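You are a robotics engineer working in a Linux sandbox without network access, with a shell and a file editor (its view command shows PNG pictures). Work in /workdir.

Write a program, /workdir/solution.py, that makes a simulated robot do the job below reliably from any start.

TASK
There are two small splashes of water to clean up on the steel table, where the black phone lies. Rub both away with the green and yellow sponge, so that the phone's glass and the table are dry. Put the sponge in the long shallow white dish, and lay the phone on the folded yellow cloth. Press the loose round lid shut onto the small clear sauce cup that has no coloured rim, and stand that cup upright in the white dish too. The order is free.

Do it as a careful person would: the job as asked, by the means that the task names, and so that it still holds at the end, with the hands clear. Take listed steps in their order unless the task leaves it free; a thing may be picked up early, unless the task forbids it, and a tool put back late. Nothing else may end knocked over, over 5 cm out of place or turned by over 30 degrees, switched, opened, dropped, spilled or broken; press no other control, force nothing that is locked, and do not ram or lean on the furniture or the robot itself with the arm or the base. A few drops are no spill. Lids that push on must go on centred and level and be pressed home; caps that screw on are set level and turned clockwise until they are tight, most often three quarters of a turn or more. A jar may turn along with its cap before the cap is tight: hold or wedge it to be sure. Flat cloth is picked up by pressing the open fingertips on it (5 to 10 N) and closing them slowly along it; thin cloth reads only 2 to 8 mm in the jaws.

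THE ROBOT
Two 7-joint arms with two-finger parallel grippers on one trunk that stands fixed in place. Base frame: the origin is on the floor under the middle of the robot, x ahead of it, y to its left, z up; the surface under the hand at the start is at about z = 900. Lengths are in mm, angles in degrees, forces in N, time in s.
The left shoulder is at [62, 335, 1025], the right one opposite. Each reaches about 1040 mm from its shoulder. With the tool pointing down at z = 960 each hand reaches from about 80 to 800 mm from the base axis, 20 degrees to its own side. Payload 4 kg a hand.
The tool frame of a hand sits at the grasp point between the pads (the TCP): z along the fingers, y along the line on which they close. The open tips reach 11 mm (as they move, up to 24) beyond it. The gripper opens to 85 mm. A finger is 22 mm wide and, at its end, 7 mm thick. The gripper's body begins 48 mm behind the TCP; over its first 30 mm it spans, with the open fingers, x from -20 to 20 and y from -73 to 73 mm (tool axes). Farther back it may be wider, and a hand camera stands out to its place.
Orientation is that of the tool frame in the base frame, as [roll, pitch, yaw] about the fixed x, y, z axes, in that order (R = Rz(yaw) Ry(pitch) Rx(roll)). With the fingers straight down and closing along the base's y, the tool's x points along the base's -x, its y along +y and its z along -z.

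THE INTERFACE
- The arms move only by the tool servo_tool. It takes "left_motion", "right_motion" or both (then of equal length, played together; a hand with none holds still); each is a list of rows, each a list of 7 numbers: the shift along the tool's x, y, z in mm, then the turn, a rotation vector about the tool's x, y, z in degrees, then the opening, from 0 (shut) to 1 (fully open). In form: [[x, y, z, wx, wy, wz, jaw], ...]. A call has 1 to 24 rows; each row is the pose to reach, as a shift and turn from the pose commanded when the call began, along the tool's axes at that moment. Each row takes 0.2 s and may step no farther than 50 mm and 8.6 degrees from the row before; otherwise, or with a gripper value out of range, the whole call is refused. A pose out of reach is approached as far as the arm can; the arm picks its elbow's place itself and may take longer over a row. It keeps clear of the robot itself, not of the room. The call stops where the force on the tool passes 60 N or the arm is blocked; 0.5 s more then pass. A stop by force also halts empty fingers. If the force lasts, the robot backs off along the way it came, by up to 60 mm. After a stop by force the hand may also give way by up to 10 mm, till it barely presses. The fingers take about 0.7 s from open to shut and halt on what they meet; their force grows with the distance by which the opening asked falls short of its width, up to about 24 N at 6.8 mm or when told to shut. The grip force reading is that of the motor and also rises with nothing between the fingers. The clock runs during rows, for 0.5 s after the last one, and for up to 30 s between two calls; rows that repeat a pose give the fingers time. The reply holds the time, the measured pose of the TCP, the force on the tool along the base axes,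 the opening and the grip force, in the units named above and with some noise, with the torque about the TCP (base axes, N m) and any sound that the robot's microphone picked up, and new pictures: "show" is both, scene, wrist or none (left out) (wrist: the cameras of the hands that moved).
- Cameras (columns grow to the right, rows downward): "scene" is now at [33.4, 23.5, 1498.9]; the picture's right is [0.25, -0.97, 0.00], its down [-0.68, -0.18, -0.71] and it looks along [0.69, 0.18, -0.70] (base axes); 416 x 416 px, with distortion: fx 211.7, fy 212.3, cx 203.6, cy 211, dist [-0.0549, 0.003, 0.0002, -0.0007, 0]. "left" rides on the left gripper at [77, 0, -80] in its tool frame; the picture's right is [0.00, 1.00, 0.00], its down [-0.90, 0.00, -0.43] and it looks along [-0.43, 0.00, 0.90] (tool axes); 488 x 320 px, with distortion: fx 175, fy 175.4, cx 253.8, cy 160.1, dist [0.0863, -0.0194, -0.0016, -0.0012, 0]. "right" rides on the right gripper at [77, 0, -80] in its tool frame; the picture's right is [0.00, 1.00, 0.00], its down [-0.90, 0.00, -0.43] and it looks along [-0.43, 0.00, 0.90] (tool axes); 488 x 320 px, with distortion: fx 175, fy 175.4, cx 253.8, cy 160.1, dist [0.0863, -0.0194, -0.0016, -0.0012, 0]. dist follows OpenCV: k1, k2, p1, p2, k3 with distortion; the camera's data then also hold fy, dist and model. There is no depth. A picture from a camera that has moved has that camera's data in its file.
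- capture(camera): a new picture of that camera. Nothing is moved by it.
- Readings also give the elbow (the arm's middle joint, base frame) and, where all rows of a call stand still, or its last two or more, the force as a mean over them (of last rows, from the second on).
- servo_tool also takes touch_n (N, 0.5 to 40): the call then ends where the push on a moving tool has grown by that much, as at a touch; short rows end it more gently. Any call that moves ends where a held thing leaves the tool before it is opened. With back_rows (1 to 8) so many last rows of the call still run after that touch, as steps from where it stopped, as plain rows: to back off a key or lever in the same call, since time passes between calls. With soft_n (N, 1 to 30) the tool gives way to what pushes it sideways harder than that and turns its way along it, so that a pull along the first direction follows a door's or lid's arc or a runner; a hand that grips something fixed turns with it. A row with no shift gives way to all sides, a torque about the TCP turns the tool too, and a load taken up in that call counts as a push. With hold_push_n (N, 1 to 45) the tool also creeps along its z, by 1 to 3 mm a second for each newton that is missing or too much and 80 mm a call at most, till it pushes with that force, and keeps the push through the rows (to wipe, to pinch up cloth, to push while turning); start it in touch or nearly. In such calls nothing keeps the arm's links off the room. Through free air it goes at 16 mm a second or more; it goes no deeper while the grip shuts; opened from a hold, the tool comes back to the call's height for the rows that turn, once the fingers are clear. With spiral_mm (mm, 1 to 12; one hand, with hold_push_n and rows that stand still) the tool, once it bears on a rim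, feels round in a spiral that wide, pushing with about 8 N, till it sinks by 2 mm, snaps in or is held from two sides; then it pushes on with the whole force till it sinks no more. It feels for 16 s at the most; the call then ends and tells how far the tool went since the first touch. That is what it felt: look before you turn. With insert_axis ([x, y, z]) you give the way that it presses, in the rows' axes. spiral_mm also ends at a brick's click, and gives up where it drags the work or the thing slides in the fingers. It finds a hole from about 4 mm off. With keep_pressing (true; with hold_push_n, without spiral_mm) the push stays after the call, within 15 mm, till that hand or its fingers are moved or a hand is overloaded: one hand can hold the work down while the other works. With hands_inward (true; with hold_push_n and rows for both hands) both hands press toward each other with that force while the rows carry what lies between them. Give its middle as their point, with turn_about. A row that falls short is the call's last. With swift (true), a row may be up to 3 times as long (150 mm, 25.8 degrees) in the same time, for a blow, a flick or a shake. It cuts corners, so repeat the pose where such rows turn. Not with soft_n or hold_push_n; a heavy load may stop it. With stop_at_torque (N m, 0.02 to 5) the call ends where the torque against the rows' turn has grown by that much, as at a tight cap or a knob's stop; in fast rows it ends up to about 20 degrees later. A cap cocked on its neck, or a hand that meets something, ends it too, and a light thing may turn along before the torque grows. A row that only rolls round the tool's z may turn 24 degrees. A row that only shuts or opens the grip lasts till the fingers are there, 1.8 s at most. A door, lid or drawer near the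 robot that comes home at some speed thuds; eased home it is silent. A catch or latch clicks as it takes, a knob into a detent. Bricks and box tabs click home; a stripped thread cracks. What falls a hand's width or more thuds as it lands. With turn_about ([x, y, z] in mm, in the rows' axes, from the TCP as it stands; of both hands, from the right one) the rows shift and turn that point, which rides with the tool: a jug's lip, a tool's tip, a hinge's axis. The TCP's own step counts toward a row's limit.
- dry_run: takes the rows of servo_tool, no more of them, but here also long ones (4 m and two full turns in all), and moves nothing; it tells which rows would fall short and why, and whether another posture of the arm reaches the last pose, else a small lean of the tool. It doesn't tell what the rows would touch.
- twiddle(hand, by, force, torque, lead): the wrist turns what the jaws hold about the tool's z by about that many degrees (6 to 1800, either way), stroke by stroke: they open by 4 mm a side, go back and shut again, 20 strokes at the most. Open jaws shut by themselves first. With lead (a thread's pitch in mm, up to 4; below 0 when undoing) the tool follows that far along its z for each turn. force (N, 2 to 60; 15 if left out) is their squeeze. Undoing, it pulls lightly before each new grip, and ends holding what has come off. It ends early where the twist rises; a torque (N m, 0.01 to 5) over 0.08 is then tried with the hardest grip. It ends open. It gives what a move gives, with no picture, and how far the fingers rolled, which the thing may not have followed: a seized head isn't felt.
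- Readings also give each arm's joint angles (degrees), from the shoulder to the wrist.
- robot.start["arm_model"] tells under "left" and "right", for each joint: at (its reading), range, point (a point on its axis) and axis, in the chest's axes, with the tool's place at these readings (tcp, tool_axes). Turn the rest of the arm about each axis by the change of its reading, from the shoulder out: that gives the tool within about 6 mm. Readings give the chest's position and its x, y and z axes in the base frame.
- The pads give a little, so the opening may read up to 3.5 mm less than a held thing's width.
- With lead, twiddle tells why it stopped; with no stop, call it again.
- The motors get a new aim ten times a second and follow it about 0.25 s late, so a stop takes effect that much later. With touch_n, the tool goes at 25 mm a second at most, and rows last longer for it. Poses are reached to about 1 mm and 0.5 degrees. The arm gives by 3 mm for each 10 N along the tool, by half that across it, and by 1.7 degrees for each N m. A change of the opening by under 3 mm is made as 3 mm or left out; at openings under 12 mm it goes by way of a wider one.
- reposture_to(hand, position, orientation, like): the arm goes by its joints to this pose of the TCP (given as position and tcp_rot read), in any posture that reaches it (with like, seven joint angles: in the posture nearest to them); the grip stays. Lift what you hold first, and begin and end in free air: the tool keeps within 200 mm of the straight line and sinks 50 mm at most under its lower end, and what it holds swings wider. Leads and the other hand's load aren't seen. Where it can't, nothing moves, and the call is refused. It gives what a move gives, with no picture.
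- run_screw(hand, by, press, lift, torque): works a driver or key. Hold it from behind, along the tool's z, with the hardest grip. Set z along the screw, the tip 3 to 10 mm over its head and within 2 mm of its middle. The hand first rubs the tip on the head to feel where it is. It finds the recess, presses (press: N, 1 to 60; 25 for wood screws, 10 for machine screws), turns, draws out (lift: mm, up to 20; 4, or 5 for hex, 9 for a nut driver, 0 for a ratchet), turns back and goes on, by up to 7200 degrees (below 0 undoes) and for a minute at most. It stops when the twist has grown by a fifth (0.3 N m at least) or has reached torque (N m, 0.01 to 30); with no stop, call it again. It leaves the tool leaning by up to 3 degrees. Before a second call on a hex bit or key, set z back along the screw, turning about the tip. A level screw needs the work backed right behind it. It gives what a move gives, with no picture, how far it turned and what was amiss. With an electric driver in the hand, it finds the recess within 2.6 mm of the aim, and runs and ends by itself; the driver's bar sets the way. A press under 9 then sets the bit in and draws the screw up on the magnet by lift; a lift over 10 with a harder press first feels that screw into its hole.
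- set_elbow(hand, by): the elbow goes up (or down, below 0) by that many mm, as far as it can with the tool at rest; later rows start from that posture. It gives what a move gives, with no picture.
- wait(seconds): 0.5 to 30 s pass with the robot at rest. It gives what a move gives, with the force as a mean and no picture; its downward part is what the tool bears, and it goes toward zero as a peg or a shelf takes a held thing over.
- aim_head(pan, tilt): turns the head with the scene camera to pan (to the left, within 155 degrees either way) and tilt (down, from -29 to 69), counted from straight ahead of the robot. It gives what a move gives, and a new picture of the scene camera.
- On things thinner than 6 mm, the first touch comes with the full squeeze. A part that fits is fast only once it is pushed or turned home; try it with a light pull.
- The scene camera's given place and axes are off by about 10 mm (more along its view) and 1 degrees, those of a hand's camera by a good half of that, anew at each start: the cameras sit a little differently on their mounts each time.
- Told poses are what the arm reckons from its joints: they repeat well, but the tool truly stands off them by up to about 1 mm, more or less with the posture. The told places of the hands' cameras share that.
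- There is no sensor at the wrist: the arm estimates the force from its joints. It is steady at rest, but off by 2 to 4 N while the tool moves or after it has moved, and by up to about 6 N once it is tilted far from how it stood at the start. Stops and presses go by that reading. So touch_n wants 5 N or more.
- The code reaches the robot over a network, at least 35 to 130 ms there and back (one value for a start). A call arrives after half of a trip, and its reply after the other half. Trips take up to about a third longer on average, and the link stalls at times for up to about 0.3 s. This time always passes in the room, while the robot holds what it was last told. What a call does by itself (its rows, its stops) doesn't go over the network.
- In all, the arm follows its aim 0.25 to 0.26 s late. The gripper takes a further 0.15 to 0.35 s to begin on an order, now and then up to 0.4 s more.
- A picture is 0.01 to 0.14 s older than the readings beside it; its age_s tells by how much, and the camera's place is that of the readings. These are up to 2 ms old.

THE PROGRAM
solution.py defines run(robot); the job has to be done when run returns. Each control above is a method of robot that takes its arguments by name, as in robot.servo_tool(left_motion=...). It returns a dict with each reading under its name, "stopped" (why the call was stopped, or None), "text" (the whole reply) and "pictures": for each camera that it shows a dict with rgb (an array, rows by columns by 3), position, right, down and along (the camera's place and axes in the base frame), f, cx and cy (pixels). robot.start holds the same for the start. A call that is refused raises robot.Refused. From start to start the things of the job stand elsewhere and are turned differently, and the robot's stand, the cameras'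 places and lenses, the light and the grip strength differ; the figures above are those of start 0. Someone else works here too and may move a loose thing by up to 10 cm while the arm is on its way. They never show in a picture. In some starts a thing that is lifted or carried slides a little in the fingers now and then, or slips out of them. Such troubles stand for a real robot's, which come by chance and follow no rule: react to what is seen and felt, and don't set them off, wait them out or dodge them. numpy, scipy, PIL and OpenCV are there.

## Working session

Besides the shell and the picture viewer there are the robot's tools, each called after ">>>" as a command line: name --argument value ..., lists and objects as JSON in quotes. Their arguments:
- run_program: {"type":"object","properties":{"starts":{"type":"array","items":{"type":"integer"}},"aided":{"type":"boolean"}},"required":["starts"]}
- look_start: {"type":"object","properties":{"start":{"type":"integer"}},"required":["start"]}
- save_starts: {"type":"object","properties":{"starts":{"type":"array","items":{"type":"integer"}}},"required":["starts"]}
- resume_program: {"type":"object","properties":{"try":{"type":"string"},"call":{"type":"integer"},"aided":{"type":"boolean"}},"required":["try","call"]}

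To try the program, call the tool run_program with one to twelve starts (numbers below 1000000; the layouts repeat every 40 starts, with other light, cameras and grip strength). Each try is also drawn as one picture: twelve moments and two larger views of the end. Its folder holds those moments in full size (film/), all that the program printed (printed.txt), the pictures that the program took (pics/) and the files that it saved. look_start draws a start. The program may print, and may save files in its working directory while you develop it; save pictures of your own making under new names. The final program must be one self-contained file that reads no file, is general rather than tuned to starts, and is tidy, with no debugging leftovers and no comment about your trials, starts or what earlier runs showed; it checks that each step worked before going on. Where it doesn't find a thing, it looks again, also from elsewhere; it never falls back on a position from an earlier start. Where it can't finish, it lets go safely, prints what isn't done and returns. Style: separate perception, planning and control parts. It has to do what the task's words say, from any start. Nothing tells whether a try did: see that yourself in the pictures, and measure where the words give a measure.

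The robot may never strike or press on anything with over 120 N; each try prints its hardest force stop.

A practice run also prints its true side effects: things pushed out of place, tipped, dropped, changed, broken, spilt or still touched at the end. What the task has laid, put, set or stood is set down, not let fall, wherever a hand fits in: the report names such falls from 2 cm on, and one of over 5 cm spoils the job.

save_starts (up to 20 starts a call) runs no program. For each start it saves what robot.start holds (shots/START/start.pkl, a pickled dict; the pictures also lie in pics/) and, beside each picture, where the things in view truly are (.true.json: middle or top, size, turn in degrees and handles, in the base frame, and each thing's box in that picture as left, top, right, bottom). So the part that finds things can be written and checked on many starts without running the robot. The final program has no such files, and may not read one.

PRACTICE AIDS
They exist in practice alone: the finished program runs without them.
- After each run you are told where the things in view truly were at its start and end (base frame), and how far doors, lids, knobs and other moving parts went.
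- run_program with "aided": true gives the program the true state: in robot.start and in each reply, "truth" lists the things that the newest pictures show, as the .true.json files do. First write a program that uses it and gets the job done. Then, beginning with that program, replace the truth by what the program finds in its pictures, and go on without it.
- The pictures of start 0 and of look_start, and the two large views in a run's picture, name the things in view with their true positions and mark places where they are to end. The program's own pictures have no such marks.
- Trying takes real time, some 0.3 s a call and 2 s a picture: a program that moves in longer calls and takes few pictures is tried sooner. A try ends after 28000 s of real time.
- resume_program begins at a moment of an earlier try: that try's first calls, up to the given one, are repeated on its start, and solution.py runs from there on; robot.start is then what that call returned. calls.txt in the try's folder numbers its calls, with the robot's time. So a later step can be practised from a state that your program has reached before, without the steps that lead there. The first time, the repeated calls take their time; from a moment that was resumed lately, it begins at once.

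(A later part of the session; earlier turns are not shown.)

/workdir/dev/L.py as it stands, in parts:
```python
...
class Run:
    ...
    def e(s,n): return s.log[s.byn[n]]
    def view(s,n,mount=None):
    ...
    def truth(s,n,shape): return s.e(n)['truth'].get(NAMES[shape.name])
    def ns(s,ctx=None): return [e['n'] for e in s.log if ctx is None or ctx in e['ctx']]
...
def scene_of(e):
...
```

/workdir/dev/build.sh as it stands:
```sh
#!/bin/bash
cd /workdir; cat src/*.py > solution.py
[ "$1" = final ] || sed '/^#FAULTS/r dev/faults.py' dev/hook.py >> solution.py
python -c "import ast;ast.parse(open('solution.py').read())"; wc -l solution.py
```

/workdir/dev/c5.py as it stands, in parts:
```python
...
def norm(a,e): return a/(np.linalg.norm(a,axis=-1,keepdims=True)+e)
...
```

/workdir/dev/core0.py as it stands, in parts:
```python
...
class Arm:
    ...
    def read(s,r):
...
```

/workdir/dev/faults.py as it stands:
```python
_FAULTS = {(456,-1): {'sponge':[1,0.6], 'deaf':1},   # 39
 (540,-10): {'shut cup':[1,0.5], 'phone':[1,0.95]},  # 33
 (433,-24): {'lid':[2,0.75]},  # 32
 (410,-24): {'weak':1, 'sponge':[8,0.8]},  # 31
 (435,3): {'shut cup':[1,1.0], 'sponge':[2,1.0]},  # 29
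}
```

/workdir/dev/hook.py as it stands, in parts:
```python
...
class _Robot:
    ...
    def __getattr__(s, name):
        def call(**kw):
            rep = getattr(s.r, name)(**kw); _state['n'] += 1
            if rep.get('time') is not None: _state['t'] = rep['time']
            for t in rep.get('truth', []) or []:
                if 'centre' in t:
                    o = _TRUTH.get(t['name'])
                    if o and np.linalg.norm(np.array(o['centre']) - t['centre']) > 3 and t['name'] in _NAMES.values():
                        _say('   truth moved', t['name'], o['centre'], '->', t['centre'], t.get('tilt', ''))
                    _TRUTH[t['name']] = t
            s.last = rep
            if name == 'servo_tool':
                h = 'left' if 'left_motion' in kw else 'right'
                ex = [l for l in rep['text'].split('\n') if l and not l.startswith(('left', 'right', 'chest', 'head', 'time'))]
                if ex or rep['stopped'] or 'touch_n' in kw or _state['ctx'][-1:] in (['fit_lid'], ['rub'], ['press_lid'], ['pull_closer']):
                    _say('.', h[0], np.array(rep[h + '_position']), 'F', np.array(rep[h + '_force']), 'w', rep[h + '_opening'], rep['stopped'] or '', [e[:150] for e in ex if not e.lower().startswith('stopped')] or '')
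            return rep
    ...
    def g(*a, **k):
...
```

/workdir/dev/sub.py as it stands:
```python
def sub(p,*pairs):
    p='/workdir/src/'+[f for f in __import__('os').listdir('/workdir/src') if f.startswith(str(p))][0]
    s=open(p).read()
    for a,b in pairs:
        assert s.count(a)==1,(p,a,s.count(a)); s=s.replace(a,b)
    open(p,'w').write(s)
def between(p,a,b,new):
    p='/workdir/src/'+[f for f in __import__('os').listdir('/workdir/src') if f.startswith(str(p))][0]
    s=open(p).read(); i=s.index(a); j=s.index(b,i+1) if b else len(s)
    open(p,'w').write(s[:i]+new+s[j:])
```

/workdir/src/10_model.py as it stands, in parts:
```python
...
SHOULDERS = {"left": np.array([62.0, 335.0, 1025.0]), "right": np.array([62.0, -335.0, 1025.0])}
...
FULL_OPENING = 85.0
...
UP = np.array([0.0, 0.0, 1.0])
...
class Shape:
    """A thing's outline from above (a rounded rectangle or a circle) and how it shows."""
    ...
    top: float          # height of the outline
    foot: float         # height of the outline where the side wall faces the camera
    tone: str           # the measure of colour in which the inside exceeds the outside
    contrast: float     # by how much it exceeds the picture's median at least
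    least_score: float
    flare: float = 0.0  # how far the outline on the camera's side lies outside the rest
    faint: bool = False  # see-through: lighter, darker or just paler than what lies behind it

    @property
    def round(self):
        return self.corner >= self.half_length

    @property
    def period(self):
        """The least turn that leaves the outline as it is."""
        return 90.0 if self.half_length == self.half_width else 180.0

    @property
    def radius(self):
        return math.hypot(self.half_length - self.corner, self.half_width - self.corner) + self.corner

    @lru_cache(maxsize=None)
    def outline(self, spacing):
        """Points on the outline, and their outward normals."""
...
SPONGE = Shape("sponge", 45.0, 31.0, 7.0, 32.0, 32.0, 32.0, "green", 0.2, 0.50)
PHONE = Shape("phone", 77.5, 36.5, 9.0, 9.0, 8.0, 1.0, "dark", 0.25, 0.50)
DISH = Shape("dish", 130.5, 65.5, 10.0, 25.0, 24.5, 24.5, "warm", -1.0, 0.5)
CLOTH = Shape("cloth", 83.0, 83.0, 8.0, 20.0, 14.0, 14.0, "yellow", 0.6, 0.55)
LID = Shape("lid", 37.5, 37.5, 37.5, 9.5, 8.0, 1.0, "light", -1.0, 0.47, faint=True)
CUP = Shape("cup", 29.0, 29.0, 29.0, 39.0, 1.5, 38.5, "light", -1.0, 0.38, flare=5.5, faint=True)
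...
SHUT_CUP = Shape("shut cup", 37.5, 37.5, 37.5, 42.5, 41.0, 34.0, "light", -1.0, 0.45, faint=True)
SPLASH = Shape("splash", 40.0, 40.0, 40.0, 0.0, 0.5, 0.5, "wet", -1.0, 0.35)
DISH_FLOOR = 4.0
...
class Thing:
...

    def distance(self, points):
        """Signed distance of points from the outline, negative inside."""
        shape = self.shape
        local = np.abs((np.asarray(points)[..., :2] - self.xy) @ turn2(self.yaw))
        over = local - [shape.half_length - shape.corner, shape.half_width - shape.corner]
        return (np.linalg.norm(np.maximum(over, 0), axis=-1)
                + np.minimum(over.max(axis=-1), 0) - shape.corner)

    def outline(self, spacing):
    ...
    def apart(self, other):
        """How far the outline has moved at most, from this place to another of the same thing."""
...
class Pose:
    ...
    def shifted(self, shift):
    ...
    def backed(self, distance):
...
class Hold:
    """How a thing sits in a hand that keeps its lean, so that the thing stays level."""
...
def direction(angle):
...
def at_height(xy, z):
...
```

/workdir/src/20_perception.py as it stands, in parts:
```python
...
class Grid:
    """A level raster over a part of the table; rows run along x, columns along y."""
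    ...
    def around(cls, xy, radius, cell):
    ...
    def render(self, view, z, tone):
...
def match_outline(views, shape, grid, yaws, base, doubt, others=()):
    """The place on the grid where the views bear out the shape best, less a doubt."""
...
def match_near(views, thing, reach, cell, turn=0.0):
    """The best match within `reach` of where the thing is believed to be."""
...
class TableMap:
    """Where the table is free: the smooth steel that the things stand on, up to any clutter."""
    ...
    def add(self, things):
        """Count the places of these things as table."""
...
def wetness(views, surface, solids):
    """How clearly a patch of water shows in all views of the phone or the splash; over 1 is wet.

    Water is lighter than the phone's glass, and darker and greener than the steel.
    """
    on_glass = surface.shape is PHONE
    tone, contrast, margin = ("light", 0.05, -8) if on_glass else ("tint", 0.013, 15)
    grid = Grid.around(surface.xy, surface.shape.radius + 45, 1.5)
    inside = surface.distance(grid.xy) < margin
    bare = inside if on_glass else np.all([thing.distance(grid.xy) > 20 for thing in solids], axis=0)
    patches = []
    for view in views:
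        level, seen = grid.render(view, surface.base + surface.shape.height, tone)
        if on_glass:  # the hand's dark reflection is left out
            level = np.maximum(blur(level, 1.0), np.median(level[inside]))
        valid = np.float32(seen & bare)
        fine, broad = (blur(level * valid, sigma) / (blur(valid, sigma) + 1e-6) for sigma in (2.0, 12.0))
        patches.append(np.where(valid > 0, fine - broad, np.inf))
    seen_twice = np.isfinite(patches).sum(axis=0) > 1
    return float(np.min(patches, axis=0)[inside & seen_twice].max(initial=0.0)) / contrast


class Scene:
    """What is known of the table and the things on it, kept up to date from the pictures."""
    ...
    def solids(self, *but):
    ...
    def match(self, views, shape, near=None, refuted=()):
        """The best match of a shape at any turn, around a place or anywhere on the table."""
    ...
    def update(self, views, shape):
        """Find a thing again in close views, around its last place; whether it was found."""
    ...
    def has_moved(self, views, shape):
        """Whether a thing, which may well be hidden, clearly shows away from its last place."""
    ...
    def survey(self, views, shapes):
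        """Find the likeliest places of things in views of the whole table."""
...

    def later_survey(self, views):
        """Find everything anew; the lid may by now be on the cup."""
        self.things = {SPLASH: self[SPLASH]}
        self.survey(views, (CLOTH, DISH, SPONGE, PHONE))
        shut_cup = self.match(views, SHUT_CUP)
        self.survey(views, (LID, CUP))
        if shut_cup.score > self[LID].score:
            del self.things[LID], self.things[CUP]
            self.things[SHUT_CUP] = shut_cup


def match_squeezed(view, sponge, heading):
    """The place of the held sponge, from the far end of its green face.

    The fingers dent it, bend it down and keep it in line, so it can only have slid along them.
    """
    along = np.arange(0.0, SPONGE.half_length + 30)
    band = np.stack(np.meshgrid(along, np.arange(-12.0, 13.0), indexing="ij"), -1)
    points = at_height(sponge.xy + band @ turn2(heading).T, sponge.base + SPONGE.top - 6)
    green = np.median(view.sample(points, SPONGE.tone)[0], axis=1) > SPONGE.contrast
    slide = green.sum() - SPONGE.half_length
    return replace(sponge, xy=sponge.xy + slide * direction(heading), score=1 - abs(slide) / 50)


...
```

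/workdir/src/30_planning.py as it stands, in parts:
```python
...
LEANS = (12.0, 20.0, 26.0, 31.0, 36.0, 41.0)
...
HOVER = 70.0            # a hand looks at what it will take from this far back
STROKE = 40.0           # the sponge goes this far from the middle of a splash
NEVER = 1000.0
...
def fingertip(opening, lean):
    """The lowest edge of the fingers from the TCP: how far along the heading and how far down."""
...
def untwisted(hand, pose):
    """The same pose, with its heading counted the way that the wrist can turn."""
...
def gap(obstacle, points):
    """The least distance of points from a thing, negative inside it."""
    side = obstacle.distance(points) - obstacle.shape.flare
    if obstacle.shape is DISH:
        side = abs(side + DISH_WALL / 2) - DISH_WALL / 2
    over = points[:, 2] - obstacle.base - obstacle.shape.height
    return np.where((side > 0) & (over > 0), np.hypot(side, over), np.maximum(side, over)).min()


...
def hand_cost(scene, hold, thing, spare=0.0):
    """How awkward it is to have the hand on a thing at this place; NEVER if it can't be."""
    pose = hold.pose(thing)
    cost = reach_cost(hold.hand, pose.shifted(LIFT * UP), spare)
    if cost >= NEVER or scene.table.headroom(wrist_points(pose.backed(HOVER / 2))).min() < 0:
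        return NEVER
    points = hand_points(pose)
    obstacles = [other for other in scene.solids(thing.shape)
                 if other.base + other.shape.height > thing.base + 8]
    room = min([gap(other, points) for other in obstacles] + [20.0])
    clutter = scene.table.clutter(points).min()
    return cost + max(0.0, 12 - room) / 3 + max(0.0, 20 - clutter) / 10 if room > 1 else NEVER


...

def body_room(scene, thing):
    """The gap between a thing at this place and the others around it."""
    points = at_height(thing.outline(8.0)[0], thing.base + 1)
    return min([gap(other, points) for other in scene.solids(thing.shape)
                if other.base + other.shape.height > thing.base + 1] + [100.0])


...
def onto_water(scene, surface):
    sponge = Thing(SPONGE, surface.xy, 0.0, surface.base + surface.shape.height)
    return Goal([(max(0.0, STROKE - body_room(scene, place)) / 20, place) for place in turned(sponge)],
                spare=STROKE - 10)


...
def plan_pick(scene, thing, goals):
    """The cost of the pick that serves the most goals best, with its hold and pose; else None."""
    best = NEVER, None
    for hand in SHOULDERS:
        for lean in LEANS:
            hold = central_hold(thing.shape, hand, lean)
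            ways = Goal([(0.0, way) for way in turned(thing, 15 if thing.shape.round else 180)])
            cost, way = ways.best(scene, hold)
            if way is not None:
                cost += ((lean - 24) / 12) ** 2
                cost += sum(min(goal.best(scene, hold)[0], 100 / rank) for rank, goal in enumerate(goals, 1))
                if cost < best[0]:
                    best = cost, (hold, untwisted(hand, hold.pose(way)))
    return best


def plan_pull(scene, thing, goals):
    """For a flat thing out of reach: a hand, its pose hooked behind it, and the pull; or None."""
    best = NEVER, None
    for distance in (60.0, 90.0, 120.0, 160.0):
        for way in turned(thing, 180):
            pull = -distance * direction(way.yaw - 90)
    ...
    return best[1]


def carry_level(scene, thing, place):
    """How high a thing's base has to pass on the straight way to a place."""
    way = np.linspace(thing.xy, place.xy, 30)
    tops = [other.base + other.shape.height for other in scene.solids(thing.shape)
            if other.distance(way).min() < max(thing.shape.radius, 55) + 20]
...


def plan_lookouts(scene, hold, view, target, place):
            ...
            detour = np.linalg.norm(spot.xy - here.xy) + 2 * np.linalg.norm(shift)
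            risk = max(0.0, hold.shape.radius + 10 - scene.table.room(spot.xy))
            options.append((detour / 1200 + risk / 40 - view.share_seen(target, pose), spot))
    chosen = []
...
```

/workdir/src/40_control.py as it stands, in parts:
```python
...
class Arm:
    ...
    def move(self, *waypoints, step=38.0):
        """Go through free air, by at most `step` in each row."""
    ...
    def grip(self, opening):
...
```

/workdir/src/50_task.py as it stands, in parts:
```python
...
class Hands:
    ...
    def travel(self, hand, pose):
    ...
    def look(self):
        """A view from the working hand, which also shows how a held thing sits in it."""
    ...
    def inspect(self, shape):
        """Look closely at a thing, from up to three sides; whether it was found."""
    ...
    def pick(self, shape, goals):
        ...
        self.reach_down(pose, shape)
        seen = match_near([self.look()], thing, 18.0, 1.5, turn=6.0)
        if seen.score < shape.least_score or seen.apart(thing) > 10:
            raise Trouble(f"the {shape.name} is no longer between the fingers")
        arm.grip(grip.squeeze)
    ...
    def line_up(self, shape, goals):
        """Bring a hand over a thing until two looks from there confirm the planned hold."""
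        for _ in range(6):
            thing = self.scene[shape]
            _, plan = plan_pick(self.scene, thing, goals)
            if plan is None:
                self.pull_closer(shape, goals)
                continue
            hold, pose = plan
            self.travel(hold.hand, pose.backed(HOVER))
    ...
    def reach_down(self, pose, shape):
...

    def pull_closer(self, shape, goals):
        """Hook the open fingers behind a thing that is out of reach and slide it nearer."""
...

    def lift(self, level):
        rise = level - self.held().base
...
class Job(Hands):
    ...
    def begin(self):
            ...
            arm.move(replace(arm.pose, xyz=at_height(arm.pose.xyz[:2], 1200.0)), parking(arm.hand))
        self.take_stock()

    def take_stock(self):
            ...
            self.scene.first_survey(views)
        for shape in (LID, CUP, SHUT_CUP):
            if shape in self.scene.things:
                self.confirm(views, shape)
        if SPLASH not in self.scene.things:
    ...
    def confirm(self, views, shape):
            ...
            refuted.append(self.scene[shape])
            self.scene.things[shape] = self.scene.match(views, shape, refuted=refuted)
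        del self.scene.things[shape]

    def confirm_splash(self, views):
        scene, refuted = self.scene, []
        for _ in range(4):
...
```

View /workdir/dev/v.png

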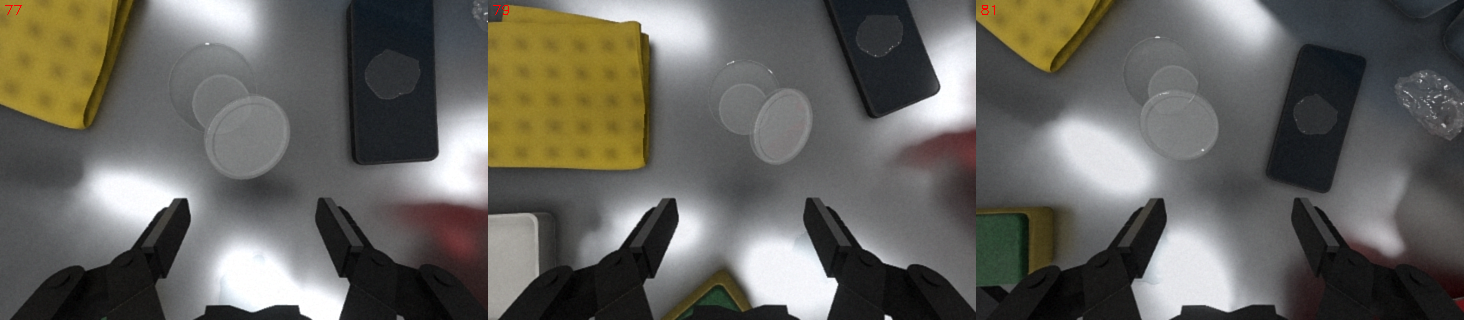

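```bash
cd /workdir; for d in runs/019* runs/02[0123]*; do echo "$(basename $d) $(grep -c 'left the tool' $d/trace.txt) | $(grep 'lower ->' $d/trace.txt | awk '{print $NF}' | tr '\n' ' ') | $(grep 'see_hold.*phone' $d/trace.txt | sed -E 's/.*turn ([-0-9.]+) w ([0-9.]+).*base ([0-9.]+).* z ([0-9.]+) tilt ([0-9]+)/\2 \3 \4 \5/' | awk '{printf "%s/%.0f/%s ", $1, $3-$2-4.5, $4}')"; done | cut -c5-150; grep -h "right_gripper_force\|gripper_force" runs/021_start21/calls.txt | head -3; head -c 600 runs/021_start21/calls.txt
```

```text
start0 0 | 2.6 -0.2 2.8 3.0 1.9 3.0 3.0 3.0 1.2  | 74.0/-1/1 74.0/-1/1 74.0/-1/0 
start11 0 | 5.0 0.0 5.2 2.9 6.2 2.0 3.4 4.2 -0.1  | 74.0/-1/1 74.0/0/0 74.0/-0/0 74.0/1/0 
start22 0 | 6.2 -0.4 3.4 3.8 4.9 -0.6 3.9 6.3 1.5  | 74.0/-0/1 74.0/-0/0 74.0/-1/0 74.0/-1/0 74.0/-1/0 
start27 2 | 3.6 0.9 2.0 2.8 3.0 1.4 1.9 4.0  | 74.0/-1/0 74.0/-1/0 
start3 0 | 6.2 0.2 4.0 3.1 3.1 4.2 3.6 3.6 -0.6 0.3  | 74.0/-0/0 74.0/1/0 74.0/-0/0 74.0/1/0 74.0/0/0 74.0/0/0 74.0/0/0 74.0/-0/0 74.0/0/0 74.0/0/
start38 0 | 5.4 0.0 3.3 4.4 2.7 2.2 4.0 4.4 7.0  | 73.9/-1/0 73.9/-8/0 73.9/-7/1 
start10 0 | 1.4 -0.2 4.0 4.2 3.8 3.3 3.0 3.7 0.7  | 74.1/-1/0 74.1/-0/0 74.1/-0/0 
start12 0 | 2.9 0.8 4.1 4.0 2.7 5.0 3.9 4.6 5.8  | 73.9/-0/0 73.9/-6/1 73.9/-5/0 
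start14 0 | 4.6 0.9 3.9 4.9 2.2 1.8 4.0 3.8 0.4  | 74.0/-0/1 74.0/1/1 74.0/1/0 
start15 0 | 6.5 0.1 2.9 1.6 2.2 1.6 1.3 2.0 1.2  | 74.1/-1/0 74.1/-1/0 74.1/-1/0 
start16 0 | 2.6 1.1 2.4 0.8 3.0 2.1 1.2 1.4 1.6  | 74.1/-1/1 74.1/-1/1 74.1/-1/0 
start17 0 | 1.6 -0.4 2.5 3.6 1.9 2.4 1.8 1.9 4.1 3.1 3.0 2.8 3.9 3.4 5.7 4.4 7.7  | 74.1/-1/0 74.1/0/0 74.1/-8/0 
start6 0 | 6.7 0.0 2.5 3.9 3.8 2.6 1.4 2.8 0.9  | 73.9/-0/0 73.9/-1/0 73.9/-1/0 
start7 0 | 6.0 0.9 3.7 1.9 5.6 4.4 3.0 2.8 0.5  | 74.1/-0/0 74.1/-0/1 74.1/-0/0 
start18 0 | 2.8 -0.7 4.3 2.6 3.1 3.2 5.2 3.5 1.6  | 74.0/-1/0 74.0/-2/1 74.0/-1/0 
start19 0 | 1.8 -0.2 3.9 3.1 3.9 2.5 2.8 2.4 1.0  | 74.0/-1/1 74.0/-1/0 74.0/-1/0 
start20 0 | 6.5 0.7 3.9 2.7 1.7 3.7 2.3 3.3 0.2  | 73.9/0/0 73.9/0/0 73.9/0/0 
start21 2 | 6.6 1.1 2.5 4.9 2.8 2.9 2.6 3.3 1.9  | 74.0/-1/0 74.0/-1/0 74.0/-2/0 
start23 0 | 6.6 1.5 2.2 2.5 2.0 2.6 2.5 2.5 0.7  | 74.0/-1/0 74.0/-0/0 74.0/-1/1 
start24 0 | 2.4 -0.7 3.4 3.7 3.0 3.5 1.7 2.1 -0.1  | 73.9/-0/0 73.9/1/0 73.9/0/0 
start25 0 | 8.5 0.3 2.8 3.2 3.5 4.0 2.7 3.6 1.1  | 74.0/-1/0 74.0/-0/1 74.0/-1/0 
start26 2 | 2.5 -0.1 3.7 3.1 2.5 2.0 2.7 2.2 2.8  | 74.1/0/0 74.1/-2/0 74.1/-2/1 
start28 0 | 5.4 1.1 4.1 2.3 2.8 2.8 4.1 4.0 3.4  | 74.0/-0/1 74.0/-0/0 74.0/-3/0 
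start29 0 | 6.4 -0.7 3.0 2.8 2.6 1.8 1.7 3.1 1.2  | 74.0/-1/0 74.0/-1/1 74.0/-1/0 
start30 0 | 6.7 0.3 1.0 3.3 4.3 2.7 2.6 2.8 3.6 1.1  | 74.1/-1/0 74.1/-0/0 74.1/-0/1 
start31 0 | 7.7 0.1 2.2 1.5 1.9 1.7 1.7 2.3 0.7  | 73.9/-1/1 73.9/-1/0 73.9/-1/0 
start32 0 | 1.9 0.5 0.9 1.7 2.2 2.8 1.4 2.4 0.0  | 73.9/-0/0 73.9/0/1 73.9/0/0 
start33 0 | 1.4 0.8 2.9 3.5 1.6 4.3 1.8 2.8 0.6  | 74.1/0/0 74.1/0/0 74.1/-0/0 
start35 2 | 2.0 0.1 1.8 2.7 2.3 2.1 1.4 3.4 1.0  | 74.1/-0/0 74.1/-1/1 74.1/-1/0 74.1/-1/0 
start36 0 | 7.0 2.1 3.7 4.1 3.5 3.3 3.0 3.5 1.4  | 73.9/-1/0 73.9/-1/0 73.9/-1/0 
start37 0 | 5.9 0.0 4.0 4.1 3.3 2.9 1.5 1.8 3.1  | 74.0/0/1 74.0/-3/0 74.0/-4/0 74.0/-3/0 
start39 0 | 2.2 0.9 3.8 2.8 5.6 4.2 4.5 4.7 0.7  | 74.1/-1/0 74.1/-0/1 74.1/-0/0 
start29 0 | 2.7  | 
start31 2 | 2.1 0.7 2.6 3.4 2.6 3.8 3.2 3.5 4.4 1.2  | 73.9/0/1 73.9/-0/1 73.9/0/1 73.9/-1/0 
start32 0 |  | 
start33 0 | 1.6 0.0 4.2 2.8 3.0 3.9 4.5 3.7 0.5  | 74.1/0/1 74.1/-0/0 74.1/-0/1 74.1/-0/0 
start39 0 | 5.6 -0.4 4.4 2.1 3.4 4.2 3.8 2.3 -0.1  | 74.1/0/0 74.1/0/0 74.1/0/0 
1 5.1 s servo_tool
2 7.0 s servo_tool
3 12.0 s servo_tool
4 13.6 s servo_tool
5 15.7 s servo_tool
6 15.8 s capture
7 17.7 s servo_tool
8 17.8 s capture
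9 20.1 s servo_tool
10 20.2 s capture
11 22.6 s servo_tool
12 22.6 s capture
13 25.4 s servo_tool
14 25.5 s capture
15 28.4 s servo_tool
16 31.9 s servo_tool
17 32.0 s capture
18 34.7 s servo_tool
19 34.8 s capture
20 37.2 s servo_tool
21 37.2 s capture
22 39.6 s servo_tool
23 39.6 s capture
24 42.1 s servo_tool
25 42.2 s capture
26 75.2 s servo_tool
27 80.3 s servo_tool
28 80.3 s capture
29 85.5 s servo_tool
30 90.5 s servo_tool
31 90.5 s capt
```

```bash
cd /workdir; cat > /tmp/h.py <<'E'
import sys; sys.path.insert(0,'/workdir/dev')
from L import *
LL=replace(LID,half_length=35.,half_width=35.,corner=35.,top=30.)
for nm in ('019_start38','021_start26','021_start21','022_start30','022_start35','023_start32','023_start33','023_start29','023_start39','022_start28'):
    r=Run(nm); ns=[e['n'] for e in r.log if e['ctx'] and e['ctx'][-1]=='take_stock']
    V0=[r.view(n) for n in ns[:10]]; s0=scene_of(r.log[10]); table=TableMap(V0,s0.solids()); table.add(s0.solids())
    for k in ([1,2,3] if nm=='023_start32' else [1] if len(ns)>10 else [0]):
        N=ns[10*k:10*k+10]; V=[r.view(n) for n in N]; sc=Scene(); sc.table=table; sc.survey(V,(CLOTH,DISH,SPONGE,PHONE))
        tl,tc=[np.array(r.truth(N[-1],s)['centre']) for s in (LID,CUP)]
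        M={s.name:sc.match(V,s) for s in (SHUT_CUP,CUP,LID)}
        cup=M['cup']; g=Grid.around(cup.xy,120,1.5); away=np.linalg.norm(g.xy-cup.xy,axis=-1)
        M['lean']=match_outline(V,LL,g,[0.],cup.base,abs(away-48)>22)
        print(nm,'lid-cup',np.linalg.norm((tl-tc)[:2]).round(),' | '.join(f"{k} {t.score:.2f} dl {np.linalg.norm(t.xy-tl[:2]):.0f} dc {np.linalg.norm(t.xy-tc[:2]):.0f}" for k,t in M.items()),flush=True)
E
time python /tmp/h.py
```

```text
019_start38 lid-cup 0.0 shut cup 0.53 dl 3 dc 3 | cup 0.44 dl 2 dc 2 | lid 0.37 dl 19 dc 19 | lean 0.16 dl 43 dc 43
021_start26 lid-cup 169.0 shut cup 0.52 dl 9 dc 161 | cup 0.63 dl 169 dc 1 | lid 0.75 dl 1 dc 170 | lean 0.15 dl 188 dc 71
021_start21 lid-cup 0.0 shut cup 0.64 dl 2 dc 2 | cup 0.51 dl 2 dc 2 | lid 0.42 dl 4 dc 4 | lean 0.22 dl 47 dc 47
022_start30 lid-cup 0.0 shut cup 0.77 dl 1 dc 1 | cup 0.58 dl 1 dc 1 | lid 0.59 dl 4 dc 4 | lean 0.13 dl 70 dc 70
022_start35 lid-cup 0.0 shut cup 0.67 dl 1 dc 1 | cup 0.53 dl 1 dc 1 | lid 0.54 dl 16 dc 16 | lean 0.23 dl 59 dc 59
023_start32 lid-cup 49.0 shut cup 0.43 dl 4 dc 53 | cup 0.55 dl 49 dc 0 | lid 0.38 dl 42 dc 8 | lean 0.49 dl 5 dc 54
023_start32 lid-cup 49.0 shut cup 0.42 dl 8 dc 57 | cup 0.52 dl 49 dc 1 | lid 0.32 dl 51 dc 11 | lean 0.42 dl 5 dc 54
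023_start32 lid-cup 49.0 shut cup 0.41 dl 6 dc 55 | cup 0.50 dl 49 dc 1 | lid 0.34 dl 3 dc 46 | lean 0.43 dl 5 dc 53
023_start33 lid-cup 0.0 shut cup 0.74 dl 1 dc 1 | cup 0.56 dl 1 dc 1 | lid 0.50 dl 5 dc 5 | lean 0.22 dl 71 dc 71
023_start29 lid-cup 0.0 shut cup 0.68 dl 1 dc 1 | cup 0.60 dl 2 dc 2 | lid 0.42 dl 9 dc 9 | lean 0.18 dl 47 dc 47
023_start39 lid-cup 0.0 shut cup 0.56 dl 3 dc 3 | cup 0.39 dl 1 dc 1 | lid 0.33 dl 2 dc 2 | lean 0.22 dl 45 dc 45
022_start28 lid-cup 182.0 shut cup 0.49 dl 18 dc 166 | cup 0.61 dl 181 dc 1 | lid 0.72 dl 2 dc 184 | lean 0.14 dl 219 dc 60
real	5m5.378s
user	4m43.458s
sys	0m31.652s
```

```bash
cd /workdir; python - <<'E'
import sys; sys.path.insert(0,'dev')
from sub import *
sub(10,('''SPLASH = Shape(''','''LEANING_LID = Shape("leaning lid", 35.0, 35.0, 35.0, 50.0, 30.0, 30.0, "light", -1.0, 0.33, faint=True)
SPLASH = Shape('''))
between(20,'    def later_survey','def match_squeezed','''    def later_survey(self, views):
        """Find everything anew; the lid may by now be on the cup, or have fallen against it."""
        self.things = {SPLASH: self[SPLASH]}
        self.survey(views, (CLOTH, DISH, SPONGE, PHONE))
        lids = [self.match(views, SHUT_CUP), self.match(views, LID)]
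        cup = self.match(views, CUP)
        grid = Grid.around(cup.xy, 120.0, 1.5)
        too_near_or_far = abs(np.linalg.norm(grid.xy - cup.xy, axis=-1) - 48) > 22
        lids.append(match_outline(views, LEANING_LID, grid, [0.0], cup.base, too_near_or_far))
        lid = max(lids, key=lambda thing: thing.score - thing.shape.least_score)
        if lid.shape is SHUT_CUP:
            self.things[SHUT_CUP] = lid
        else:
            self.things[LID] = replace(lid, shape=LID)
            self.things[CUP] = cup if lid.shape is LEANING_LID else self.match(views, CUP)


''')
sub(30,('''STROKE = 40.0 ''','''HOOK = 40.0             # the opening of fingers that pull a thing along
STROKE = 40.0 '''),
('''def body_room(scene, thing):
    """The gap between a thing at this place and the others around it."""
    points = at_height(thing.outline(8.0)[0], thing.base + 1)
    return min([gap(other, points) for other in scene.solids(thing.shape)
                if other.base + other.shape.height > thing.base + 1] + [100.0])
''','''def gaps_around(scene, thing):
    """The gap between a thing at this place and each of the others around it, by their shapes."""
    points = at_height(thing.outline(8.0)[0], thing.base + 1)
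    return {other.shape: gap(other, points) for other in scene.solids(thing.shape)
            if other.summit > thing.base + 1}


def body_room(scene, thing, but=()):
    return min([room for shape, room in gaps_around(scene, thing).items() if shape not in but] + [100.0])


def props(scene, thing):
    """The shapes of the things that a thing lies partly on."""
    return [shape for shape, room in gaps_around(scene, thing).items() if room < -4]
'''),
('''    obstacles = [other for other in scene.solids(thing.shape)
                 if other.base + other.shape.height > thing.base + 8]
''','''    obstacles = [other for other in scene.solids(thing.shape) if other.summit > thing.base + 8]
'''),
('points[:, 2] - obstacle.base - obstacle.shape.height','points[:, 2] - obstacle.summit'),
('surface.xy, 0.0, surface.base + surface.shape.height)','surface.xy, 0.0, surface.summit)'),
('tops = [other.base + other.shape.height for','tops = [other.summit for'),
('''            risk = max(0.0, hold.shape.radius + 10 - scene.table.room(spot.xy))
''','''            risk = (max(0.0, hold.shape.radius + 10 - scene.table.room(spot.xy))
                    + np.clip(8 - body_room(scene, spot), 0, 14))
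'''),
('''    """The cost of the pick that serves the most goals best, with its hold and pose; else None."""''',
 '''    """The cost of the pick that serves the goals best, and its hold and pose (None if there is none)."""'''))
between(30,'def plan_pull','def carry_level','''def plan_hook(scene, thing, heading, depth):
    """The cost of hooking the fingers behind the edge so far ahead of a thing's middle; hand and pose.

    Where that edge lies on another thing, the fingers pass just over that one.
    """
    edge = thing.xy + depth * direction(heading)
    level = max([thing.base] + [scene[shape].summit for shape in props(scene, thing)
                                if scene[shape].distance(edge) < 0])
    way, best = replace(thing, yaw=heading, base=level), (NEVER, None, None)
    for hand in SHOULDERS:
        for lean in LEANS:
            ahead, down = fingertip(HOOK, lean)
            hook = Hold(thing.shape, hand, lean, np.array([ahead - depth - HOOK_GAP, 0.0]), down + 2.5)
            cost = hand_cost(scene, hook, way) + abs(lean - 20) / 20
            if cost < best[0]:
                best = cost, hand, untwisted(hand, hook.pose(way))
    return best


def plan_pull(scene, thing, goals):
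    """For a thing that can't be taken where it lies: a hand, its hooking pose and the pull; or None."""
    best, shape, under = (NEVER, None), thing.shape, props(scene, thing)
    for turn in range(0, 360, 30 if shape.round else 90):
        heading = thing.yaw + turn
        cost, hand, pose = plan_hook(scene, thing, heading, shape.half_width if turn % 180 else shape.half_length)
        if hand is None or any(direction(heading) @ (scene[other].xy - thing.xy) < 0 for other in under):
            continue
        for distance in (60.0, 90.0, 120.0, 160.0):
            pull = -distance * direction(heading)
            *passing, end = [replace(thing, xy=thing.xy + part * pull) for part in (0.3, 0.6, 1.0)]
            room = min([body_room(scene, place, under) for place in passing]
                       + [body_room(scene, end), scene.table.room(end.xy) - shape.half_width])
            if room > 5:
                total = cost + plan_pick(scene, end, goals)[0] + abs(distance - 100) / 50
                if total < best[0]:
                    best = total, (hand, pose, pull)
    return best[1]


''')
sub(30,('''STROKE = 40.0 ''','''HOOK_GAP = 16.0         # they come down this far behind it
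STROKE = 40.0 '''))
sub(10,('''    def distance(self, points):
        """Signed''','''    @property
    def summit(self):
        return self.base + self.shape.height

    def distance(self, points):
        """Signed'''))
sub(20,('grid.render(view, surface.base + surface.shape.height, tone)','grid.render(view, surface.summit, tone)'))
sub(50,('''        seen = match_near([self.look()], thing, 18.0, 1.5, turn=6.0)
        if seen.score < shape.least_score or seen.apart(thing) > 10:
''','''        if self.scene.update([self.look()], shape) and self.scene[shape].apart(thing) > 10:
'''),
('''        for _ in range(6):
            thing = self.scene[shape]
            _, plan = plan_pick(self.scene, thing, goals)
            if plan is None:
                self.pull_closer(shape, goals)
                continue
''','''        for attempt in range(6):
            thing = self.scene[shape]
            _, plan = plan_pick(self.scene, thing, goals)
            if (plan is None or (attempt < 2 and props(self.scene, thing))) and self.pull_free(shape, goals):
                continue
            if plan is None:
                break
'''),
('''        for shape in (LID, CUP, SHUT_CUP):
            if shape in self.scene.things:
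''','''        for shape in (LID, CUP, SHUT_CUP):
            if shape in self.scene.things and not props(self.scene, self.scene[shape]):
'''))
between(50,'    def pull_closer','    def lift','''    def pull_free(self, shape, goals):
        """Slide a thing into reach, or off what it lies partly on; whether there was a way to."""
        thing = self.scene[shape]
        plan = plan_pull(self.scene, thing, goals)
        if plan is None:
            return False
        hand, pose, pull = plan
        self.travel(hand, pose.backed(HOVER + 20))
        arm, heading = self.arm, at_height(direction(pose.heading), 0.0)
        if not self.scene.has_moved([self.look()], shape):
            arm.grip(HOOK)
            arm.move(pose.backed(HOVER - 25))
            self.reach_down(pose, shape)
            end = pose.shifted(at_height(pull, 0.0) - HOOK_GAP * heading)
            arm.move(end, step=10.0)
            arm.move(end.shifted(8 * heading), end.shifted(HOVER * UP), step=15.0)
            arm.grip(FULL_OPENING)
            self.scene.things[shape] = replace(thing, xy=thing.xy + pull)
        self.inspect(shape)
        return True

''')
s=open('dev/hook.py').read().replace('pull_closer','pull_free'); open('dev/hook.py','w').write(s)
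open('dev/faults.py','w').write('''_FAULTS = {(456,-1): {'lid':[2,1.0], 'phone':[2,0.5]},   # 39
 (540,-10): {'lid':[2,0.55], 'phone':[2,0.25]},  # 33
 (433,-24): {'lid':[2,0.75], 'phone':[2,0.4]},  # 32
}
''')
E
dev/build.sh; cat dev/pl.py; grep -n "\.base + .*\.height" src/*.py
```

```text
1691 solution.py
"""planner over the 40 layouts, with the table map of one run shifted"""
import sys,json,copy; sys.path.insert(0,'/workdir/dev')
from L import *
if not os.path.exists('/tmp/free.pkl'):
    r=Run('018_start27'); V=[r.view(n) for n in r.ns()[:10]]; sc=Scene(); sc.first_survey(V); sc.table.add([scene_of(r.log[-1])[SPLASH]]); pickle.dump(sc.table,open('/tmp/free.pkl','wb'))
T0=pickle.load(open('/tmp/free.pkl','rb'))
def layout(s):
    T={}; flap=None
    for c in ['scene','left','right']:
        for t in json.load(open(f'shots/{s}/pics/000_{c}.true.json'))['things']:
            if 'centre' in t: T[t['name']]=t
            if t['name']=='lid side flap' and t['centre'][2]==933: flap=np.array(t['centre'][:2])-[640,-332]
    if flap is None: flap=np.round((np.array(T['mobile phone']['centre'][:2])-[800,-194])/50)*50
    sc=Scene()
    for sh in (SPONGE,PHONE,DISH,CLOTH,CUP):
        t=T[NAMES[sh.name]]; sc.things[sh]=Thing(sh,np.array(t['centre'][:2]),(t.get('yaw') or 25.*s)+90)
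    sc.things[LID]=Thing(LID,flap+[830,-20]); sc.things[SPLASH]=Thing(SPLASH,flap+[562,-153])
    tb=sc.table=copy.copy(T0); tb.free=ndimage.shift(T0.free,flap/2.5,order=0,mode='nearest'); tb.front=T0.front+flap[0]; tb.add(sc.things.values())
    return sc
def job(sc,shape,goals,out):
    for k in range(4):
        G=goals(); cost,plan=plan_pick(sc,sc[shape],G)
        if plan is None:
            p=plan_pull(sc,sc[shape],G)
            if p is None: out.append('FAIL'); return None
            sc.things[shape]=replace(sc[shape],xy=sc[shape].xy+p[2]*(1-12/np.linalg.norm(p[2]))); out.append(f'pull{np.linalg.norm(p[2]):.0f}'); continue
        hold,pose=plan; out.append(f'{hold.hand[0]}{hold.lean:.0f}/{pose.heading:.0f}({cost:.0f})'); th=sc.things.pop(shape)
        pl=[g.best(sc,hold)[1] for g in G]
        if all(p is not None for p in pl): return pl[-1]
        if len(G)>1: 
            left=[g for g,p in zip(G,pl) if p is None or g is G[-1]]; goals=lambda left=left: left
        sc.things[shape]=onto_table(sc,th).best(sc,hold)[1]; out.append('aside')
        if sc.things[shape] is None: out.append('NOSPOT'); return None
    out.append('LOOP')
if __name__=='__main__':
  for s in range(int(sys.argv[1]),40,2):
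    sc=layout(s); out=[f'{s:2d}']
    job(sc,LID,lambda:[onto_cup(sc)],out); sc.things[SHUT_CUP]=replace(sc.things.pop(CUP),shape=SHUT_CUP); out.append('|')
    sc.things[SHUT_CUP]=job(sc,SHUT_CUP,lambda:[into_dish(sc,SHUT_CUP)],out); out.append('|')
    sc.things[SPONGE]=job(sc,SPONGE,lambda:[onto_water(sc,sc[PHONE]),onto_water(sc,sc[SPLASH]),into_dish(sc,SPONGE)],out); out.append('|')
    job(sc,PHONE,lambda:[onto_cloth(sc)],out); print(*out,flush=True)
src/10_model.py:110:        return self.base + self.shape.height
src/30_planning.py:180:                 turned(Thing(PHONE, cloth.xy + shift, cloth.yaw, cloth.base + CLOTH.height))])
```

```bash
cd /workdir; python - <<'E'
import sys; sys.path.insert(0,'dev')
from sub import *
sub(50,('''            if shape in self.scene.things and not props(self.scene, self.scene[shape]):
''','''            if shape in self.scene.things:
'''),('''            self.scene.things[shape] = self.scene.match(views, shape, refuted=refuted)
        del self.scene.things[shape]
''','''            self.scene.things[shape] = self.scene.match(views, shape, refuted=refuted)
        del self.scene.things[shape]
        if props(self.scene, refuted[0]):  # a tilted thing does not show its outline well
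            self.scene.things[shape] = refuted[0]
'''))
sub(30,('cloth.yaw, cloth.base + CLOTH.height)','cloth.yaw, cloth.summit)'))
s=open('dev/pl.py').read().replace("p[2]*(1-12/np.linalg.norm(p[2]))","p[2]"); open('dev/pl.py','w').write(s)
E
dev/build.sh; (timeout 550 python dev/pl.py 0 > /tmp/p0 &  timeout 550 python dev/pl.py 1 > /tmp/p1; wait); cat /tmp/p0 /tmp/p1 | wc -l; grep -hE "pull|FAIL|LOOP|aside" /tmp/p0 /tmp/p1
```

```text
1693 solution.py
40
 0 r36/15(1) | l26/-27(0) | r31/90(2) | pull120 l36/-71(2)
27 r36/15(1) | l26/-28(0) | r31/45(3) | pull160 l36/-89(2)
```

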